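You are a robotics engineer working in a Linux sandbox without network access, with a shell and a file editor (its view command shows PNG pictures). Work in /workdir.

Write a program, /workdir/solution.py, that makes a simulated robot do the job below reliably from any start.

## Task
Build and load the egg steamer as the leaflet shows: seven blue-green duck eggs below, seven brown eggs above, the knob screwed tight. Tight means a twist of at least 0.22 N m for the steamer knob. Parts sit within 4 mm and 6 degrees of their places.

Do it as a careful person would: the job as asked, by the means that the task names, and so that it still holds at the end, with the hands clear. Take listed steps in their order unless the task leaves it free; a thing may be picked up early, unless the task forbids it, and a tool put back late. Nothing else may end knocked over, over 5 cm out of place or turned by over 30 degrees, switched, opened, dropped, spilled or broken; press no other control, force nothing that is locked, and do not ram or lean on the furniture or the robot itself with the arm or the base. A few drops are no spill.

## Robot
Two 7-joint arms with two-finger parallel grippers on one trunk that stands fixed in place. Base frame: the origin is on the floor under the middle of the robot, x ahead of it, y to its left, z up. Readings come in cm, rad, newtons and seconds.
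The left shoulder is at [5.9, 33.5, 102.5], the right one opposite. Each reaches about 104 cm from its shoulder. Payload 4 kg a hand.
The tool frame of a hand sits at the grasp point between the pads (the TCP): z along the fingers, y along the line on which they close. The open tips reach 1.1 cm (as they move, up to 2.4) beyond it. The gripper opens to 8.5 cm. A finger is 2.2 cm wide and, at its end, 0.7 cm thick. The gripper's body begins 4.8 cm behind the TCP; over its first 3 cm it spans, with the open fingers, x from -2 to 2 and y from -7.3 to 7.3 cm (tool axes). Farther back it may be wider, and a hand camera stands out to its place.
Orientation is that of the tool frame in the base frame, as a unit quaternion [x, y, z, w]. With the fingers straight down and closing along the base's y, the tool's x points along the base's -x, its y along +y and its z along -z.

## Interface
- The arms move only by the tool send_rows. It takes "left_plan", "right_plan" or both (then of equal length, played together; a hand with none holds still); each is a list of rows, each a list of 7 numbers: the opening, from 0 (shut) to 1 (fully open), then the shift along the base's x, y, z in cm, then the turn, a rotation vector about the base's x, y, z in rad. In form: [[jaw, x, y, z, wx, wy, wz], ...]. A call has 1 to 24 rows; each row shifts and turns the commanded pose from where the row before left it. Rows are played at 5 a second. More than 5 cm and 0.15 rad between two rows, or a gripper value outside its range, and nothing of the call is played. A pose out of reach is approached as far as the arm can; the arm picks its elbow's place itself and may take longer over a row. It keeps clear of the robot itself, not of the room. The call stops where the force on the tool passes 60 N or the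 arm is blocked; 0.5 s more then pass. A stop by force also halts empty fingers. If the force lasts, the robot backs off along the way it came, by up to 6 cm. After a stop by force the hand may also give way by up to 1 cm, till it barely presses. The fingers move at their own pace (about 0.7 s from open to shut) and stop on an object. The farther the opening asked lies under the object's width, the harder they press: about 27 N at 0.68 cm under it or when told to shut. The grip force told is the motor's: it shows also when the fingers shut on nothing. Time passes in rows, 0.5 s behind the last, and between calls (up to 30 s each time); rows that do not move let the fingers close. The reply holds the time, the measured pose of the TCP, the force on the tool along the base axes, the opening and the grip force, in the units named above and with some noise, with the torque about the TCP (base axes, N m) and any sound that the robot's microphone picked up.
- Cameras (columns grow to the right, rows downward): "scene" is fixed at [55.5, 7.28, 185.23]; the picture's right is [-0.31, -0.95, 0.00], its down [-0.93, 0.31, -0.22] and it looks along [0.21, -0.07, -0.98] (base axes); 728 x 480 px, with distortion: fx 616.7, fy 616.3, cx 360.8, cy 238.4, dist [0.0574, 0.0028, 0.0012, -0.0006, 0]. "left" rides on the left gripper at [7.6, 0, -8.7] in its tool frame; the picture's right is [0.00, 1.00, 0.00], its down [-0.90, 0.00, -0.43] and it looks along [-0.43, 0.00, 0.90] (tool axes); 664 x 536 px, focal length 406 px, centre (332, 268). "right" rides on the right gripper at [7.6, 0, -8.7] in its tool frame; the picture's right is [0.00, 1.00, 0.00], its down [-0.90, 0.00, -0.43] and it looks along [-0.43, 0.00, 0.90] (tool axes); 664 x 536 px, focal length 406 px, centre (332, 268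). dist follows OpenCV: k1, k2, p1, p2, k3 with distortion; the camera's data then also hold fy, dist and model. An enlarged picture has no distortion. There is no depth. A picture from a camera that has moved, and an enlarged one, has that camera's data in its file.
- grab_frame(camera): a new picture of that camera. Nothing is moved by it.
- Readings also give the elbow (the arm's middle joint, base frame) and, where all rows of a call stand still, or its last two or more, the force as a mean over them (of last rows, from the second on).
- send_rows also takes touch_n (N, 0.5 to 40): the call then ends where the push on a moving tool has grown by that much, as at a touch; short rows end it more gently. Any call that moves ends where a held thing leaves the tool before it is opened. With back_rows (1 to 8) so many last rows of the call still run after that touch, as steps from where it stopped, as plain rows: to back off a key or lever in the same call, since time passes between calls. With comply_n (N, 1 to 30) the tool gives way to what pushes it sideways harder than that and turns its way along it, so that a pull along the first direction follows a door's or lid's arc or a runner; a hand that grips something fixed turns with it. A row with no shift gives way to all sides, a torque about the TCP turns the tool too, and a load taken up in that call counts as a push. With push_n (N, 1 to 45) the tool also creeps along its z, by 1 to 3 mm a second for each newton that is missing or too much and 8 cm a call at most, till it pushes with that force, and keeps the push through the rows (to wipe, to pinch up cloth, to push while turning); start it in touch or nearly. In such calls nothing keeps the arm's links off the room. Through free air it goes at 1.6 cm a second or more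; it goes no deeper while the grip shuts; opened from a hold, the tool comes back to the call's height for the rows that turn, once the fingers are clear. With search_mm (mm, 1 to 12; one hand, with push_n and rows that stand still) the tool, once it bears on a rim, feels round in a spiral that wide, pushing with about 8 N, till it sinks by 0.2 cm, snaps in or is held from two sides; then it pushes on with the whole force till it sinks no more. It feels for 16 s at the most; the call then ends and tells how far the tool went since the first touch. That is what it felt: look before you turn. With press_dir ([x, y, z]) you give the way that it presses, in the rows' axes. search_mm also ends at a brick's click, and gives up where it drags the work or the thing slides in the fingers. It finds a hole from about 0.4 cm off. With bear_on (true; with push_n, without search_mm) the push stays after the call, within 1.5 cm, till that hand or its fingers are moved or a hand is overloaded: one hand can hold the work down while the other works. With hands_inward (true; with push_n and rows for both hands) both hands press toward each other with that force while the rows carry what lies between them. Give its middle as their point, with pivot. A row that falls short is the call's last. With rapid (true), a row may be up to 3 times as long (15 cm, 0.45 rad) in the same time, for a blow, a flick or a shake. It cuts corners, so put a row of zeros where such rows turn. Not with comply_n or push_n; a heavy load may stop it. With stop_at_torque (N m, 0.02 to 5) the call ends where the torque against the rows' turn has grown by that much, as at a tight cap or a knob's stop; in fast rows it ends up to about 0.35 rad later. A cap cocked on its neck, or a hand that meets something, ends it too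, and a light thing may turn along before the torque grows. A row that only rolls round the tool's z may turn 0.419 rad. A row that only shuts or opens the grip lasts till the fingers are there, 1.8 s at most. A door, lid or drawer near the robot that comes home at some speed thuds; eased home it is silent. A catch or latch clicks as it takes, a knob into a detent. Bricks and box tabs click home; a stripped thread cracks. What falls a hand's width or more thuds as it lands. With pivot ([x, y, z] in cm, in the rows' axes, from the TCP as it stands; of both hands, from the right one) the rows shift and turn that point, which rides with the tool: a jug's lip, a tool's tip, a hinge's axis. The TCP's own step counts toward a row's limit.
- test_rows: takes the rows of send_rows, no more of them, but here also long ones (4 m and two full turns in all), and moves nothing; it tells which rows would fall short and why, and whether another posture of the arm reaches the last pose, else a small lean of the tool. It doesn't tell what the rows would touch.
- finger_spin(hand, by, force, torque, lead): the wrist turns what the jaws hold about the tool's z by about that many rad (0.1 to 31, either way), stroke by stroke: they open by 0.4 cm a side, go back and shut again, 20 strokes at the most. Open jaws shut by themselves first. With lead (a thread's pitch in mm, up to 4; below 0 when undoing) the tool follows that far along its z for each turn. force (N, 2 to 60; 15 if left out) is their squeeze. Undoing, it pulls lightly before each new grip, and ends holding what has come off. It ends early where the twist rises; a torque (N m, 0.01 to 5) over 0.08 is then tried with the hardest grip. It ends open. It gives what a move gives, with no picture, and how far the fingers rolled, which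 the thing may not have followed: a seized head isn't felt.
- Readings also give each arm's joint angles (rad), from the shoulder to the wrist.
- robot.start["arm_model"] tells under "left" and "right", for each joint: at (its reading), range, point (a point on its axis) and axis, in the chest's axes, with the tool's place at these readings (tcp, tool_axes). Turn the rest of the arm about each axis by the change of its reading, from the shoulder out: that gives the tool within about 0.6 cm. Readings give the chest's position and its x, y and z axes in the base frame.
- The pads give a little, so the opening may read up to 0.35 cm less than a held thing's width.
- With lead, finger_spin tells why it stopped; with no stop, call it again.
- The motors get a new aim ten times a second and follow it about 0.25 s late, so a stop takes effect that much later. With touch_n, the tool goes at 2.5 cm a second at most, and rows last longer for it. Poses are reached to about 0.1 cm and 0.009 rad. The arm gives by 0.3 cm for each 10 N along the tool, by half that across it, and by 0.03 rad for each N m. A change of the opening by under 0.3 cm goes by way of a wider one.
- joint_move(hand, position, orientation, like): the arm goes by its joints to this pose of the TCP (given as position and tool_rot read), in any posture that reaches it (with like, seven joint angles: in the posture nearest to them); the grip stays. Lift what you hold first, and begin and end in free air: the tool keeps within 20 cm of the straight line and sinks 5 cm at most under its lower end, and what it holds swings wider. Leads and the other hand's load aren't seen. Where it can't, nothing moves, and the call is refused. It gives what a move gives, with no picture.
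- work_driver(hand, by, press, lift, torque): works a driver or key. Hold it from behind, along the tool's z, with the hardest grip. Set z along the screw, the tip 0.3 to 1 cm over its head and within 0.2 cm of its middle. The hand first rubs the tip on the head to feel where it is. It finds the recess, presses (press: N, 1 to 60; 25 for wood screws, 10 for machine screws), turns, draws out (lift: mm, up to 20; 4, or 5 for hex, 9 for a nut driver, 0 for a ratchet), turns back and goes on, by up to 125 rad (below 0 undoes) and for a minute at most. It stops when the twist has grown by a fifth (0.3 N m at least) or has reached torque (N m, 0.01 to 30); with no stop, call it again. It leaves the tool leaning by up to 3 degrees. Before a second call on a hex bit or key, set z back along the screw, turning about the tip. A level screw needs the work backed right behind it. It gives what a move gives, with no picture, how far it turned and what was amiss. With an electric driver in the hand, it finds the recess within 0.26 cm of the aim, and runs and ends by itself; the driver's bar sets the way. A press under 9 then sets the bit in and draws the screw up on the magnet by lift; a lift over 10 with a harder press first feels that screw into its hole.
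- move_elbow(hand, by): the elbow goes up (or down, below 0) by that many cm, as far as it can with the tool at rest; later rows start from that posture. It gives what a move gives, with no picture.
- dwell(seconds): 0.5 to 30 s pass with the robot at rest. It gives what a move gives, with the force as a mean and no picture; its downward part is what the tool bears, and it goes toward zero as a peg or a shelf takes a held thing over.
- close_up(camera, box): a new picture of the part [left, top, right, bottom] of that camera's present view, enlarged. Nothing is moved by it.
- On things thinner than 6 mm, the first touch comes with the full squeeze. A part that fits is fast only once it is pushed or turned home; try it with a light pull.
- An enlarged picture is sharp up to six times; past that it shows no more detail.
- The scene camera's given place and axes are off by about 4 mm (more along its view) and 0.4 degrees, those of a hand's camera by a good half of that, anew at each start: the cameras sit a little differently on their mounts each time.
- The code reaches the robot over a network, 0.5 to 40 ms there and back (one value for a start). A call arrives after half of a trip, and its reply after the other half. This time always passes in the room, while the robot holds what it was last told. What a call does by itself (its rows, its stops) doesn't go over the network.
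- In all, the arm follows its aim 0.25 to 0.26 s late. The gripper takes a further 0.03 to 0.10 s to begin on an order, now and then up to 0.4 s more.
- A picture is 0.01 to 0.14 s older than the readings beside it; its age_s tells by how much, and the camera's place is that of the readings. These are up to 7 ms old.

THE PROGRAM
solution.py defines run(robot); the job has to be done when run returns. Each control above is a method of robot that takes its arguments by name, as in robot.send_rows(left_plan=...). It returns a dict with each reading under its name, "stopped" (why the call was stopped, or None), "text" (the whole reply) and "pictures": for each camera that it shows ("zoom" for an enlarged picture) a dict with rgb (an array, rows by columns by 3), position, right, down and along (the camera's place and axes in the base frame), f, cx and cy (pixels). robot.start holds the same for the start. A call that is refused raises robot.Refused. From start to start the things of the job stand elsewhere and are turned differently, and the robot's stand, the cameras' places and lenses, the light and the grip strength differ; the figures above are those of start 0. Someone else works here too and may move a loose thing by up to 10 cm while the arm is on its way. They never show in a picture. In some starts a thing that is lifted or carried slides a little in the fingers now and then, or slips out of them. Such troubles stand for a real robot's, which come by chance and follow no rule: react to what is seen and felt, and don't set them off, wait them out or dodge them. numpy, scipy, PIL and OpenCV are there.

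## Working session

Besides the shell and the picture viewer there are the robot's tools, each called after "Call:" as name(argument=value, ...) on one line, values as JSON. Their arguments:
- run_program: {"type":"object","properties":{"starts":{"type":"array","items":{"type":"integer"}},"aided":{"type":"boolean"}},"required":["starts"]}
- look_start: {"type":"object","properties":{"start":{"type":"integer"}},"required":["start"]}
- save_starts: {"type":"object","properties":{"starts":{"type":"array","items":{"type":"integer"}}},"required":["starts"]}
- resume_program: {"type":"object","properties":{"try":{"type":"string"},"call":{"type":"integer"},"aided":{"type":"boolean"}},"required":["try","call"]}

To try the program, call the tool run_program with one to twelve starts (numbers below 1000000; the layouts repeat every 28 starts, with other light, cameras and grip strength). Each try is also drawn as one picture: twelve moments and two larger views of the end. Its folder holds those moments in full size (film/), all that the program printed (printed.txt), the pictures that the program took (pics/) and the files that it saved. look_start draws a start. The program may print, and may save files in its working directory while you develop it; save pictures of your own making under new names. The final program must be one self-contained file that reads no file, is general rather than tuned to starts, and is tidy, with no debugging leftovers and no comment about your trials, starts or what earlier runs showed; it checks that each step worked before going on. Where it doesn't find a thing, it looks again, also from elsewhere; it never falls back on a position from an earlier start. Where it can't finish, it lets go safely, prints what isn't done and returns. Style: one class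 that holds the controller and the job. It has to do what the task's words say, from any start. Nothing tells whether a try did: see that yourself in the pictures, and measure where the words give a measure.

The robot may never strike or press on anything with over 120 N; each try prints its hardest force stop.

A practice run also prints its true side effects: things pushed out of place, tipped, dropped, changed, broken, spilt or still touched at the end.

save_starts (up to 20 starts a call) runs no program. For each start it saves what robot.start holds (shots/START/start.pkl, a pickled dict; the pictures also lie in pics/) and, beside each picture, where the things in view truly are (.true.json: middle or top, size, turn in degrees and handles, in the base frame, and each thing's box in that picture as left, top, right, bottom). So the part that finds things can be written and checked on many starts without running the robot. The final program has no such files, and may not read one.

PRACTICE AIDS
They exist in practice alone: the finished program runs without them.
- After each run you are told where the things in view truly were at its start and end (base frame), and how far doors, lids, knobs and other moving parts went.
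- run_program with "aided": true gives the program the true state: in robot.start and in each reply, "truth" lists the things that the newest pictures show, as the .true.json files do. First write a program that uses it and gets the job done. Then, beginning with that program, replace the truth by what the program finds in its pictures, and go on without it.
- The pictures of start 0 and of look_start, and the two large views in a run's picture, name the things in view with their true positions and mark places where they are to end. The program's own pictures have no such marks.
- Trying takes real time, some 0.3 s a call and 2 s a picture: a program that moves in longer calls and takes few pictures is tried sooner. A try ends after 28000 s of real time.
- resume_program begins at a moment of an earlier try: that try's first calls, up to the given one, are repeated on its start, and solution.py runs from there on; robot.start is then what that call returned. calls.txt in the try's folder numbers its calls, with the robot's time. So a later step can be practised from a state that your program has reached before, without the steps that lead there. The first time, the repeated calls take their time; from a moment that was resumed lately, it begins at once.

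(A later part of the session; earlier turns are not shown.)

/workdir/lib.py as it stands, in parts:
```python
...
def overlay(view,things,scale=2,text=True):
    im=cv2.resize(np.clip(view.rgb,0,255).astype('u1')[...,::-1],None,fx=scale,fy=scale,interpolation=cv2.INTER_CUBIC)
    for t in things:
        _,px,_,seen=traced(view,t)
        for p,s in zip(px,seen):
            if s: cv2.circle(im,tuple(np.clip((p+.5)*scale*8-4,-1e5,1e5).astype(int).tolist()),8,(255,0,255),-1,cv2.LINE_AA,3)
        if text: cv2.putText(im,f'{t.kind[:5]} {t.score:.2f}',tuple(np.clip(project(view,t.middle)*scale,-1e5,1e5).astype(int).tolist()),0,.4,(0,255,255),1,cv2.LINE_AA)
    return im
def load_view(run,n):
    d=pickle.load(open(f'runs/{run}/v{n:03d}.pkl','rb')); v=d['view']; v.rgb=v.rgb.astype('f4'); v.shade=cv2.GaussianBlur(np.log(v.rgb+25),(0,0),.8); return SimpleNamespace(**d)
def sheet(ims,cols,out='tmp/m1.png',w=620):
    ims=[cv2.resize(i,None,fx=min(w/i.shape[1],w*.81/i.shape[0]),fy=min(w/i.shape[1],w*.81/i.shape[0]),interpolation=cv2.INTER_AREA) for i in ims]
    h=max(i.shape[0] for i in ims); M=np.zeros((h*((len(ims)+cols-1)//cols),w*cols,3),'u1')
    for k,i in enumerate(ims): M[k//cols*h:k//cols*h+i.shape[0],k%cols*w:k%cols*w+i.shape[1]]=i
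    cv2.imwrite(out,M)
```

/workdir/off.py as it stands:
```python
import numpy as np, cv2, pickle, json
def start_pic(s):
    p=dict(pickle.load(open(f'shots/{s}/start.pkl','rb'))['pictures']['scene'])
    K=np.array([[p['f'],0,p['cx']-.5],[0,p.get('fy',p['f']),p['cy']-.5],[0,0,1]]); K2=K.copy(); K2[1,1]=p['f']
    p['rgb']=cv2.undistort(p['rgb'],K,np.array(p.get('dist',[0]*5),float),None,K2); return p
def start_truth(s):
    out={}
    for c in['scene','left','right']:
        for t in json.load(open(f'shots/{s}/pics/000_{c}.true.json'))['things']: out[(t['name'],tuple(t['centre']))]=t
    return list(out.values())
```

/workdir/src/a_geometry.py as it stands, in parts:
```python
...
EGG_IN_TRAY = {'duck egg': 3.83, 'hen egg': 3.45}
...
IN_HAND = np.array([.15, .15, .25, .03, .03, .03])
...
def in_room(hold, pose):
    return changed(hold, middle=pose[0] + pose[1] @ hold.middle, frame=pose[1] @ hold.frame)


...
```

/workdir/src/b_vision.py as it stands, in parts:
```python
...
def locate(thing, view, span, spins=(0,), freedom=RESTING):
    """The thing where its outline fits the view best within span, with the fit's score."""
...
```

Call:
run_program(starts=[0,1,4,11], aided=true)

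```text
start 0: the program ran to its end; ended at 952 s after 451 calls; force stops 0; side effects: none; picture: runs/015_start0/film.png
truly, at the start (base frame, cm): steamer foot middle [85.1, 2.9, 83.1], turned -99.0 degrees; short spacer middle [64.8, 8.6, 75.9], turned -87.0 degrees; duck egg middle [63.1, 38.2, 77.8], turned 7.0 degrees; duck egg middle [62.9, 32.0, 77.8], turned -11.0 degrees; duck egg middle [62.7, 25.8, 77.8], turned 7.0 degrees; duck egg middle [62.5, 19.6, 77.8], turned 22.0 degrees; duck egg middle [68.6, 34.9, 77.9], turned 5.0 degrees; duck egg middle [68.4, 28.7, 77.8], turned 178.0 degrees; duck egg middle [68.2, 22.5, 77.9], turned -8.0 degrees; egg plate middle [87.5, 29.3, 75.0], turned 8.0 degrees; long spacer middle [70.0, -10.2, 76.7], turned 82.0 degrees; hen egg middle [63.0, -20.5, 77.4], turned 86.0 degrees; hen egg middle [62.5, -26.7, 77.5], turned -47.0 degrees; hen egg middle [62.1, -32.9, 77.5], turned 39.0 degrees; hen egg middle [61.7, -39.1, 77.4], turned -151.0 degrees; hen egg middle [68.3, -24.0, 77.5], turned 16.0 degrees
truly, at the end (base frame, cm): steamer foot middle [85.0, 2.8, 83.1], turned -99.0 degrees; short spacer middle [85.1, 2.7, 75.9], turned -116.0 degrees; duck egg middle [84.3, 9.5, 78.8], turned -2.0 degrees; duck egg middle [88.5, -3.1, 78.7], turned -4.0 degrees; duck egg middle [91.7, 1.9, 78.8], turned -95.0 degrees; duck egg middle [89.9, 7.5, 78.7], turned 34.0 degrees; duck egg middle [82.6, -3.6, 78.8], turned -178.0 degrees; duck egg middle [78.5, 0.6, 78.7], turned 158.0 degrees; duck egg middle [79.3, 6.5, 78.8], turned -79.0 degrees; egg plate middle [85.0, 2.8, 78.0], turned -72.0 degrees; long spacer middle [85.1, 2.8, 81.7], turned 93.0 degrees; hen egg middle [63.0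, -20.5, 77.4], turned 86.0 degrees; hen egg middle [62.5, -26.7, 77.5], turned -47.0 degrees; hen egg middle [62.1, -32.9, 77.5], turned 39.0 degrees; hen egg middle [61.7, -39.1, 77.4], turned -151.0 degrees; hen egg middle [68.3, -24.0, 77.5], turned 16.0 degrees
At the short spacer: the short spacer does not reach its seat.
At the short spacer: the rod is not where it was expected.
At the long spacer: the rod is not where it was expected.
At the long spacer: the rod is not where it was expected.
At the plate: the rod is not where it was expected.
At the plate: the rod is not where it was expected.
At the plate: the rod is not where it was expected.
At the plate: the rod is not where it was expected.
Not done: plate, hen egg, hen egg, hen egg, hen egg, hen egg, hen egg, hen egg, sleeve, knob

start 1: the program ran to its end; ended at 320 s after 138 calls; force stops 0; side effects: none; picture: runs/015_start1/film.png
truly, at the start (base frame, cm): steamer foot middle [75.8, 3.0, 83.1], turned -89.0 degrees; short spacer middle [71.8, 19.9, 75.1], turned 1.0 degrees; duck egg middle [58.1, 38.6, 77.8], turned 9.0 degrees; duck egg middle [58.1, 32.4, 77.8], turned -9.0 degrees; duck egg middle [58.2, 26.2, 77.8], turned 9.0 degrees; duck egg middle [58.3, 20.0, 77.8], turned 24.0 degrees; duck egg middle [63.7, 35.6, 77.9], turned 7.0 degrees; duck egg middle [63.8, 29.4, 77.8], turned -180.0 degrees; duck egg middle [63.8, 23.2, 77.9], turned -6.0 degrees; egg plate middle [81.1, 41.5, 75.0], turned 110.0 degrees; long spacer middle [54.7, 8.2, 76.7], turned 16.0 degrees; hen egg middle [55.8, -12.5, 77.4], turned 90.0 degrees; hen egg middle [55.8, -18.7, 77.5], turned -43.0 degrees; hen egg middle [55.9, -24.9, 77.5], turned 43.0 degrees; hen egg middle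 [55.9, -31.1, 77.4], turned -146.0 degrees; hen egg middle [61.4, -15.5, 77.5], turned 20.0 degrees
truly, at the end (base frame, cm): steamer foot middle [75.8, 3.0, 83.1], turned -89.0 degrees; short spacer middle [71.8, 19.9, 75.1], turned 7.0 degrees; duck egg middle [58.1, 38.6, 77.8], turned 9.0 degrees; duck egg middle [58.1, 32.4, 77.8], turned -9.0 degrees; duck egg middle [58.2, 26.2, 77.8], turned 9.0 degrees; duck egg middle [58.3, 20.0, 77.8], turned 24.0 degrees; duck egg middle [63.7, 35.6, 77.9], turned 7.0 degrees; duck egg middle [63.8, 29.4, 77.8], turned -180.0 degrees; duck egg middle [63.8, 23.2, 77.9], turned -6.0 degrees; egg plate middle [81.1, 41.5, 75.0], turned 110.0 degrees; long spacer middle [54.7, 8.2, 76.7], turned 16.0 degrees; hen egg middle [55.8, -12.5, 77.4], turned 90.0 degrees; hen egg middle [55.8, -18.7, 77.5], turned -43.0 degrees; hen egg middle [55.9, -24.9, 77.5], turned 43.0 degrees; hen egg middle [55.9, -31.1, 77.4], turned -146.0 degrees; hen egg middle [61.4, -15.5, 77.5], turned 20.0 degrees
At the short spacer: the rod is not where it was expected.
At the short spacer: the rod is not where it was expected.
At the short spacer: it found no way there; nothing moved.
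At the short spacer: it found no way there; nothing moved.
Not done: short spacer, plate, duck egg, duck egg, duck egg, duck egg, duck egg, duck egg, duck egg, long spacer, plate, hen egg, hen egg, hen egg, hen egg, hen egg, hen egg, hen egg, sleeve, knob

start 4: the program ran to its end; ended at 906 s after 416 calls; force stops 0; side effects: none; picture: runs/015_start4/film.png
truly, at the start (base frame, cm): steamer foot middle [76.3, 8.9, 83.1], turned -94.0 degrees; short spacer middle [61.0, 6.1, 75.9], turned -43.0 degrees; duck egg middle [57.7, 45.9, 77.8], turned 9.0 degrees; duck egg middle [57.7, 39.7, 77.8], turned -9.0 degrees; duck egg middle [57.7, 33.5, 77.8], turned 9.0 degrees; duck egg middle [57.7, 27.3, 77.8], turned 24.0 degrees; duck egg middle [63.3, 42.8, 77.9], turned 6.0 degrees; duck egg middle [63.3, 36.6, 77.8], turned 180.0 degrees; duck egg middle [63.3, 30.4, 77.9], turned -6.0 degrees; egg plate middle [82.7, 33.7, 75.0], turned -72.0 degrees; long spacer middle [53.1, 15.9, 74.9], turned -88.0 degrees; hen egg middle [60.5, -7.9, 77.4], turned 88.0 degrees; hen egg middle [60.3, -14.1, 77.5], turned -45.0 degrees; hen egg middle [60.1, -20.3, 77.5], turned 41.0 degrees; hen egg middle [59.9, -26.5, 77.4], turned -148.0 degrees; hen egg middle [66.0, -11.2, 77.5], turned 18.0 degrees
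truly, at the end (base frame, cm): steamer foot middle [76.2, 8.9, 83.1], turned -94.0 degrees; short spacer middle [76.3, 8.9, 75.9], turned -16.0 degrees; duck egg middle [81.0, 13.7, 78.7], turned -172.0 degrees; duck egg middle [79.8, 3.1, 78.8], turned 163.0 degrees; duck egg middle [83.0, 8.1, 78.8], turned 165.0 degrees; duck egg middle [75.4, 15.6, 78.7], turned 81.0 degrees; duck egg middle [70.4, 12.5, 78.7], turned -82.0 degrees; duck egg middle [69.7, 6.6, 78.8], turned 16.0 degrees; duck egg middle [74.0, 2.5, 78.8], turned -174.0 degrees; egg plate middle [76.2, 8.9, 78.0], turned -122.0 degrees; long spacer middle [53.3, 16.0, 74.9], turned -88.0 degrees; hen egg middle [60.5, -7.9, 77.4], turned 88.0 degrees; hen egg middle [60.3, -14.1, 77.5], turned -45.0 degrees; hen egg middle [60.1, -20.3, 77.5], turned 41.0 degrees; hen egg middle [59.9, -26.5, 77.4], turned -148.0 degrees; hen egg middle [66.0, -11.2, 77.5], turned 18.0 degrees
At the plate: the plate does not reach its seat.
At the plate: the rod is not where it was expected.
At the plate: the plate does not reach its seat.
At the long spacer: the rod is not where it was expected.
At the long spacer: the rod is not where it was expected.
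At the long spacer: the rod is not where it was expected.
At the long spacer: it found no way there; nothing moved.
Not done: long spacer, plate, hen egg, hen egg, hen egg, hen egg, hen egg, hen egg, hen egg, sleeve, knob

start 11: the program ran to its end; ended at 495 s after 243 calls; force stops 0; side effects: none; picture: runs/015_start11/film.png
truly, at the start (base frame, cm): steamer foot middle [76.7, 0.6, 83.1], turned -177.0 degrees; short spacer middle [62.5, 6.8, 74.9], turned -89.0 degrees; duck egg middle [61.8, 39.8, 77.8], turned 8.0 degrees; duck egg middle [61.7, 33.6, 77.8], turned -10.0 degrees; duck egg middle [61.6, 27.4, 77.8], turned 8.0 degrees; duck egg middle [61.5, 21.2, 77.8], turned 23.0 degrees; duck egg middle [67.3, 36.6, 77.9], turned 6.0 degrees; duck egg middle [67.2, 30.4, 77.8], turned 179.0 degrees; duck egg middle [67.1, 24.2, 77.9], turned -7.0 degrees; egg plate middle [87.2, 28.7, 75.0], turned 6.0 degrees; long spacer middle [63.1, -4.8, 76.7], turned 17.0 degrees; hen egg middle [56.7, -19.8, 77.4], turned 94.0 degrees; hen egg middle [57.2, -26.0, 77.5], turned -38.0 degrees; hen egg middle [57.7, -32.2, 77.5], turned 48.0 degrees; hen egg middle [58.2, -38.3, 77.4], turned -142.0 degrees; hen egg middle [62.5, -22.4, 77.5], turned 24.0 degrees
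truly, at the end (base frame, cm): steamer foot middle [76.7, 0.6, 83.1], turned -177.0 degrees; short spacer middle [62.5, 6.8, 74.9], turned -89.0 degrees; duck egg middle [61.8, 39.8, 77.8], turned 8.0 degrees; duck egg middle [61.7, 33.6, 77.8], turned -10.0 degrees; duck egg middle [61.6, 27.4, 77.8], turned 8.0 degrees; duck egg middle [61.5, 21.2, 77.8], turned 23.0 degrees; duck egg middle [67.3, 36.6, 77.9], turned 6.0 degrees; duck egg middle [67.2, 30.4, 77.8], turned 179.0 degrees; duck egg middle [67.1, 24.2, 77.9], turned -7.0 degrees; egg plate middle [87.2, 28.7, 75.0], turned 6.0 degrees; long spacer middle [63.1, -4.8, 76.7], turned 17.0 degrees; hen egg middle [56.7, -19.8, 77.4], turned 94.0 degrees; hen egg middle [57.2, -26.0, 77.5], turned -38.0 degrees; hen egg middle [57.7, -32.2, 77.5], turned 48.0 degrees; hen egg middle [58.2, -38.3, 77.4], turned -142.0 degrees; hen egg middle [62.5, -22.4, 77.5], turned 24.0 degrees
At the short spacer: not found: short spacer.
At the short spacer: the fingers met something on their way to the short spacer.
At the short spacer: the fingers met something on their way to the short spacer.
At the short spacer: the fingers met something on their way to the short spacer.
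Not done: short spacer, plate, duck egg, duck egg, duck egg, duck egg, duck egg, duck egg, duck egg, long spacer, plate, hen egg, hen egg, hen egg, hen egg, hen egg, hen egg, hen egg, sleeve, knob
```

```bash
cd /workdir; ls runs | tail -6; grep -nE "STEP|find rod|RuntimeError:|Refused|hold (short|long|plate)|grasp (short|long|plate)" runs/015_start0/log.txt | cut -c1-170; awk '/STEP short/{c++} c==1' runs/015_start0/log.txt | grep -vE "^    S |^  File|^    [a-z]+\.|Traceback" | head -24 | cut -c1-260
```

```text
014_start4
014_start8
015_start0
015_start1
015_start11
015_start4
141:STEP short spacer 0 t=78.0 wall=184
145:    grasp short spacer right cost -1.15 jaw 3.5 hold [-0.34  0.    1.98] tilt 52 of 53
155:    find rod score 0.62 at [85.1   2.91 83.15] d [-0.08 -0.04  0.  ] turn [ 0. -0. -0.]
156:    hold short spacer [-0.33  0.    1.96] -> d [-0.03 -0.02  0.11] turn [ 0.03 -0.57  0.03]
178:RuntimeError: the short spacer does not reach its seat
248:STEP short spacer 0 t=180.9 wall=414
252:    grasp short spacer right cost -1.11 jaw 3.5 hold [-0.34  0.    1.98] tilt 52 of 54
278:RuntimeError: the rod is not where it was expected
348:STEP short spacer 0 t=259.7 wall=575
352:    grasp short spacer right cost -1.11 jaw 3.5 hold [-0.34  0.    1.98] tilt 52 of 54
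362:    find rod score 0.57 at [85.    2.76 83.15] d [-0.08 -0.06  0.  ] turn [-0. -0. -0.]
363:    hold short spacer [-0.33  0.    2.13] -> d [-0.07 -0.    0.07] turn [ 0.18 -0.39  0.23]
388:STEP plate 1 t=314.0 wall=690
391:    grasp plate left cost -2.39 jaw 4.2 hold [-0.77  0.    2.03] tilt 52 of 18
401:    find rod score 0.68 at [84.97  2.84 83.15] d [-0.02  0.09 -0.  ] turn [-0. -0. -0.]
402:    hold plate [-0.77  0.    2.04] -> d [-0.03 -0.07  0.1 ] turn [ 0.26  0.18 -0.23]
429:STEP duck egg 2 t=357.7 wall=793
450:STEP duck egg 3 t=385.9 wall=857
471:STEP duck egg 4 t=414.3 wall=921
492:STEP duck egg 5 t=442.0 wall=984
513:STEP duck egg 6 t=469.9 wall=1047
534:STEP duck egg 7 t=497.4 wall=1111
555:STEP duck egg 8 t=523.9 wall=1165
592:STEP long spacer 9 t=545.3 wall=1212
594:    grasp long spacer left cost -2.57 jaw 3.5 hold [-1.1   0.    2.58] tilt 52 of 338
620:RuntimeError: the rod is not where it was expected
679:STEP long spacer 9 t=597.8 wall=1329
681:    grasp long spacer left cost -2.57 jaw 3.5 hold [-1.1   0.    2.58] tilt 52 of 338
707:RuntimeError: the rod is not where it was expected
766:STEP long spacer 9 t=658.8 wall=1459
768:    grasp long spacer left cost -2.57 jaw 3.5 hold [-1.1   0.    2.58] tilt 52 of 338
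778:    find rod score 0.63 at [85.04  3.06 83.15] d [0.02 0.16 0.  ] turn [-0.  0.  0.]
779:    hold long spacer [-1.04  0.    2.49] -> d [-0.04 -0.03  0.1 ] turn [-0.18 -1.29 -0.23]
804:STEP plate 10 t=699.8 wall=1564
807:    grasp plate right cost -2.19 jaw 4.2 hold [-0.77  0.    2.03] tilt 52 of 10
833:RuntimeError: the rod is not where it was expected
888:STEP plate 10 t=756.0 wall=1682
892:    grasp plate right cost -2.18 jaw 4.2 hold [-0.77  0.    2.03] tilt 52 of 10
918:RuntimeError: the rod is not where it was expected
973:STEP plate 10 t=821.4 wall=1815
977:    grasp plate right cost -2.16 jaw 4.2 hold [-0.77  0.    2.03] tilt 52 of 10
1003:RuntimeError: the rod is not where it was expected
1058:STEP plate 10 t=890.7 wall=1939
1062:    grasp plate right cost -2.15 jaw 4.2 hold [-0.77  0.    2.03] tilt 52 of 10
1088:RuntimeError: the rod is not where it was expected
STEP short spacer 0 t=78.0 wall=184
  t=92.1 send_ l n=14 [38.08 42.81 97.86] [ 0. -0. -0.] F[0.5, -0.6, 0.2] T[-0.03, -0.01, 0.04] w8.51 g0.0 q[ 0.8  0.3  1.4  2.  -0.4  1.2  0.8]  
  t=96.3 joint l n=0 [38.   42.97 98.03] [-0. -0. -0.] F[-1.2, -0.2, 0.9] T[0.01, -0.03, 0.01] w8.51 g0.1 q[-0.3  0.1  0.   1.9 -0.   1.1  0.3] {'hand': 'left'} 
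  t=100.8 send_ r n=17 [65.19  2.69 81.26] [96. 52.  0.] F[-0.3, 0.4, -0.3] T[0.0, -0.04, -0.04] w3.54 g0.0 q[-0.2  1.4 -1.   1.1  0.1  0.8  1.5]  
    grasp short spacer right cost -1.15 jaw 3.5 hold [-0.34  0.    1.98] tilt 52 of 53
  t=100.8 close_up right
  view 14
    find short spacer score 0.80 at [64.82  8.56 75.9 ] d [ 0.06 -0.14 -0.  ] turn [0. 0. 4.]
  t=106.3 send_ r n=15 [65.12  7.24 77.36] [95. 52.  0.] F[-0.2, 0.0, 0.7] T[-0.01, 0.0, 0.0] w3.54 g0.0 q[-0.1  1.4 -1.   1.   0.1  0.8  1.5] {'touch_n': 4} 
  t=108.0 send_ r n=1 [65.11  7.24 77.37] [95. 52.  0.] F[-0.1, 0.8, -0.1] T[-0.03, 0.0, 0.01] w1.88 g27.0 q[-0.1  1.4 -1.   1.   0.1  0.8  1.5]  
  t=109.5 send_ r n=5 [64.98  7.24 80.39] [95. 52.  0.] F[-0.2, -0.6, -0.5] T[-0.04, 0.0, 0.02] w1.88 g26.9 q[-0.1  1.4 -1.   1.   0.1  0.8  1.5]  
  t=113.4 send_ r n=12 [81.34  1.23 96.12] [25. 52.  0.] F[-0.4, -0.1, -0.3] T[0.0, 0.0, 0.01] w1.88 g26.9 q[ 0.5  0.8  0.1  1.3 -0.4  0.1  0.4]  
  t=113.4 close_up right
  view 15
    find rod score 0.62 at [85.1   2.91 83.15] d [-0.08 -0.04  0.  ] turn [ 0. -0. -0.]
    hold short spacer [-0.33  0.    1.96] -> d [-0.03 -0.02  0.11] turn [ 0.03 -0.57  0.03]
  t=115.3 send_ r n=4 [83.78  2.2  95.49] [25. 52.  0.] F[0.2, -0.3, -0.6] T[0.0, -0.02, 0.01] w1.88 g26.8 q[ 0.5  0.9  0.1  1.1 -0.4  0.2  0.4]  
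  t=117.8 send_ r n=10 [83.83  2.22 93.55] [25. 52.  0.] F[-0.7, 0.6, 1.2] T[0.01, 0.02, 0.01] w1.88 g27.0 q[ 0.5  0.9  0.1  1.2 -0.4  0.2  0.4] {'touch_n': 2.5} 
  t=122.1 send_ r n=24 [83.81  2.26 85.44] [25. 53.  0.] F[0.4, 0.9, -0.5] T[-0.02, -0.01, 0.0] w1.88 g26.9 q[ 0.4  1.  -0.   1.2 -0.4 -0.   0.4] {'touch_n': 4} ['stopped in row 19 (right hand): the force on the tool changed by as much as was asked; the comman
  t=123.5 send_ r n=4 [83.81  2.26 85.47] [25. 53.  0.] F[1.4, 2.0, -0.6] T[0.05, -0.01, 0.01] w1.88 g26.7 q[ 0.4  1.  -0.   1.2 -0.4 -0.   0.4] {'comply_n': 1.5} 
  t=124.8 send_ r n=18 [83.82  2.24 85.02] [25. 53.  0.] F[-0.4, 0.9, 0.3] T[-0.01, 0.01, 0.02] w1.88 g26.8 q[ 0.4  1.  -0.   1.2 -0.4 -0.   0.4] {'touch_n': 4} ['stopped in row 4 (right hand): the force on the tool changed by as much as was asked; the command
  t=126.1 send_ r n=4 [83.81  2.24 85.07] [25. 53.  0.] F[1.3, 1.8, -0.3] T[-0.02, -0.01, 0.05] w1.88 g27.4 q[ 0.4  1.  -0.1  1.2 -0.4 -0.   0.4] {'comply_n': 1.5} 
  t=128.3 send_ r n=17 [83.79  2.26 81.9 ] [25. 52.  0.] F[3.0, 2.4, -1.0] T[0.01, 0.03, 0.04] w1.88 g27.0 q[ 0.4  1.1 -0.1  1.2 -0.4 -0.1  0.4] {'touch_n': 4} ['stopped in row 8 (right hand): the force on the tool changed by as much as was asked; the commande
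  t=129.7 send_ r n=4 [83.79  2.26 81.93] [25. 52.  0.] F[1.8, 3.5, -1.3] T[0.0, 0.02, 0.03] w1.88 g26.8 q[ 0.4  1.1 -0.1  1.2 -0.4 -0.1  0.4] {'comply_n': 1.5} 
```

```bash
cd /workdir; cat > tmp/t_rod.py <<'EOF'
from lib import *
import re,sys
ims=[]
for run in ['015_start0','015_start1','015_start4']:
    n0=0
    for f in sorted(glob.glob(f'runs/{run}/v*.pkl')):
        d=load_view(run,int(f[-7:-4]))
        if d.held and d.held.kind not in EGG_IN_TRAY:
            rod=d.stack[1]; r=locate(rod,d.view,1.2); h=locate(in_room(d.held,d.pose),d.view,.5,freedom=IN_HAND)
            print(run,f[-8:],d.held.kind,r.middle,round(r.score,2),'held',round(h.score,2),d.view.size)
            if (run,int(f[-7:-4])) and len(ims)<40: ims.append(overlay(d.view,[r,h],1,False))
sheet([ims[k] for k in (0,1,3,4,7,11)],3)
EOF
./py tmp/t_rod.py
```

```text
015_start0 v015.pkl short spacer [85.1   2.91 83.15] 0.62 held 0.77 [664 536]
015_start0 v022.pkl short spacer [84.46  2.53 83.15] 0.41 held 0.75 [664 536]
015_start0 v029.pkl short spacer [85.    2.76 83.15] 0.57 held 0.76 [664 536]
015_start0 v031.pkl plate [84.98  2.85 83.15] 0.53 held 0.79 [664 536]
015_start0 v047.pkl long spacer [84.18  2.04 83.15] 0.36 held 0.69 [664 536]
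015_start0 v053.pkl long spacer [84.85  4.27 83.15] 0.4 held 0.76 [664 536]
015_start0 v059.pkl long spacer [85.15  4.25 83.15] 0.4 held 0.73 [664 536]
015_start0 v061.pkl plate [84.81  2.81 83.15] 0.25 held 0.86 [664 536]
015_start0 v066.pkl plate [84.94  2.73 83.15] 0.49 held 0.87 [664 536]
015_start0 v071.pkl plate [84.94  2.74 83.15] 0.41 held 0.86 [664 536]
015_start0 v076.pkl plate [84.91  2.72 83.15] 0.47 held 0.87 [664 536]
015_start1 v015.pkl short spacer [75.59  3.08 83.15] 0.41 held 0.71 [664 536]
015_start1 v022.pkl short spacer [75.33  2.82 83.15] 0.3 held 0.68 [664 536]
015_start4 v015.pkl short spacer [76.24  8.92 83.15] 0.76 held 0.75 [664 536]
015_start4 v017.pkl plate [76.05  8.96 83.15] 0.56 held 0.76 [664 536]
015_start4 v023.pkl plate [76.    8.98 83.15] 0.43 held 0.78 [664 536]
015_start4 v029.pkl plate [76.06  8.96 83.15] 0.51 held 0.77 [664 536]
015_start4 v035.pkl plate [76.03  8.97 83.15] 0.69 held 0.77 [664 536]
015_start4 v051.pkl long spacer [75.15  8.26 83.15] 0.35 held 0.8 [664 536]
015_start4 v057.pkl long spacer [75.46 10.28 83.15] 0.38 held 0.8 [664 536]
015_start4 v063.pkl long spacer [75.38  8.19 83.15] 0.34 held 0.81 [664 536]
```

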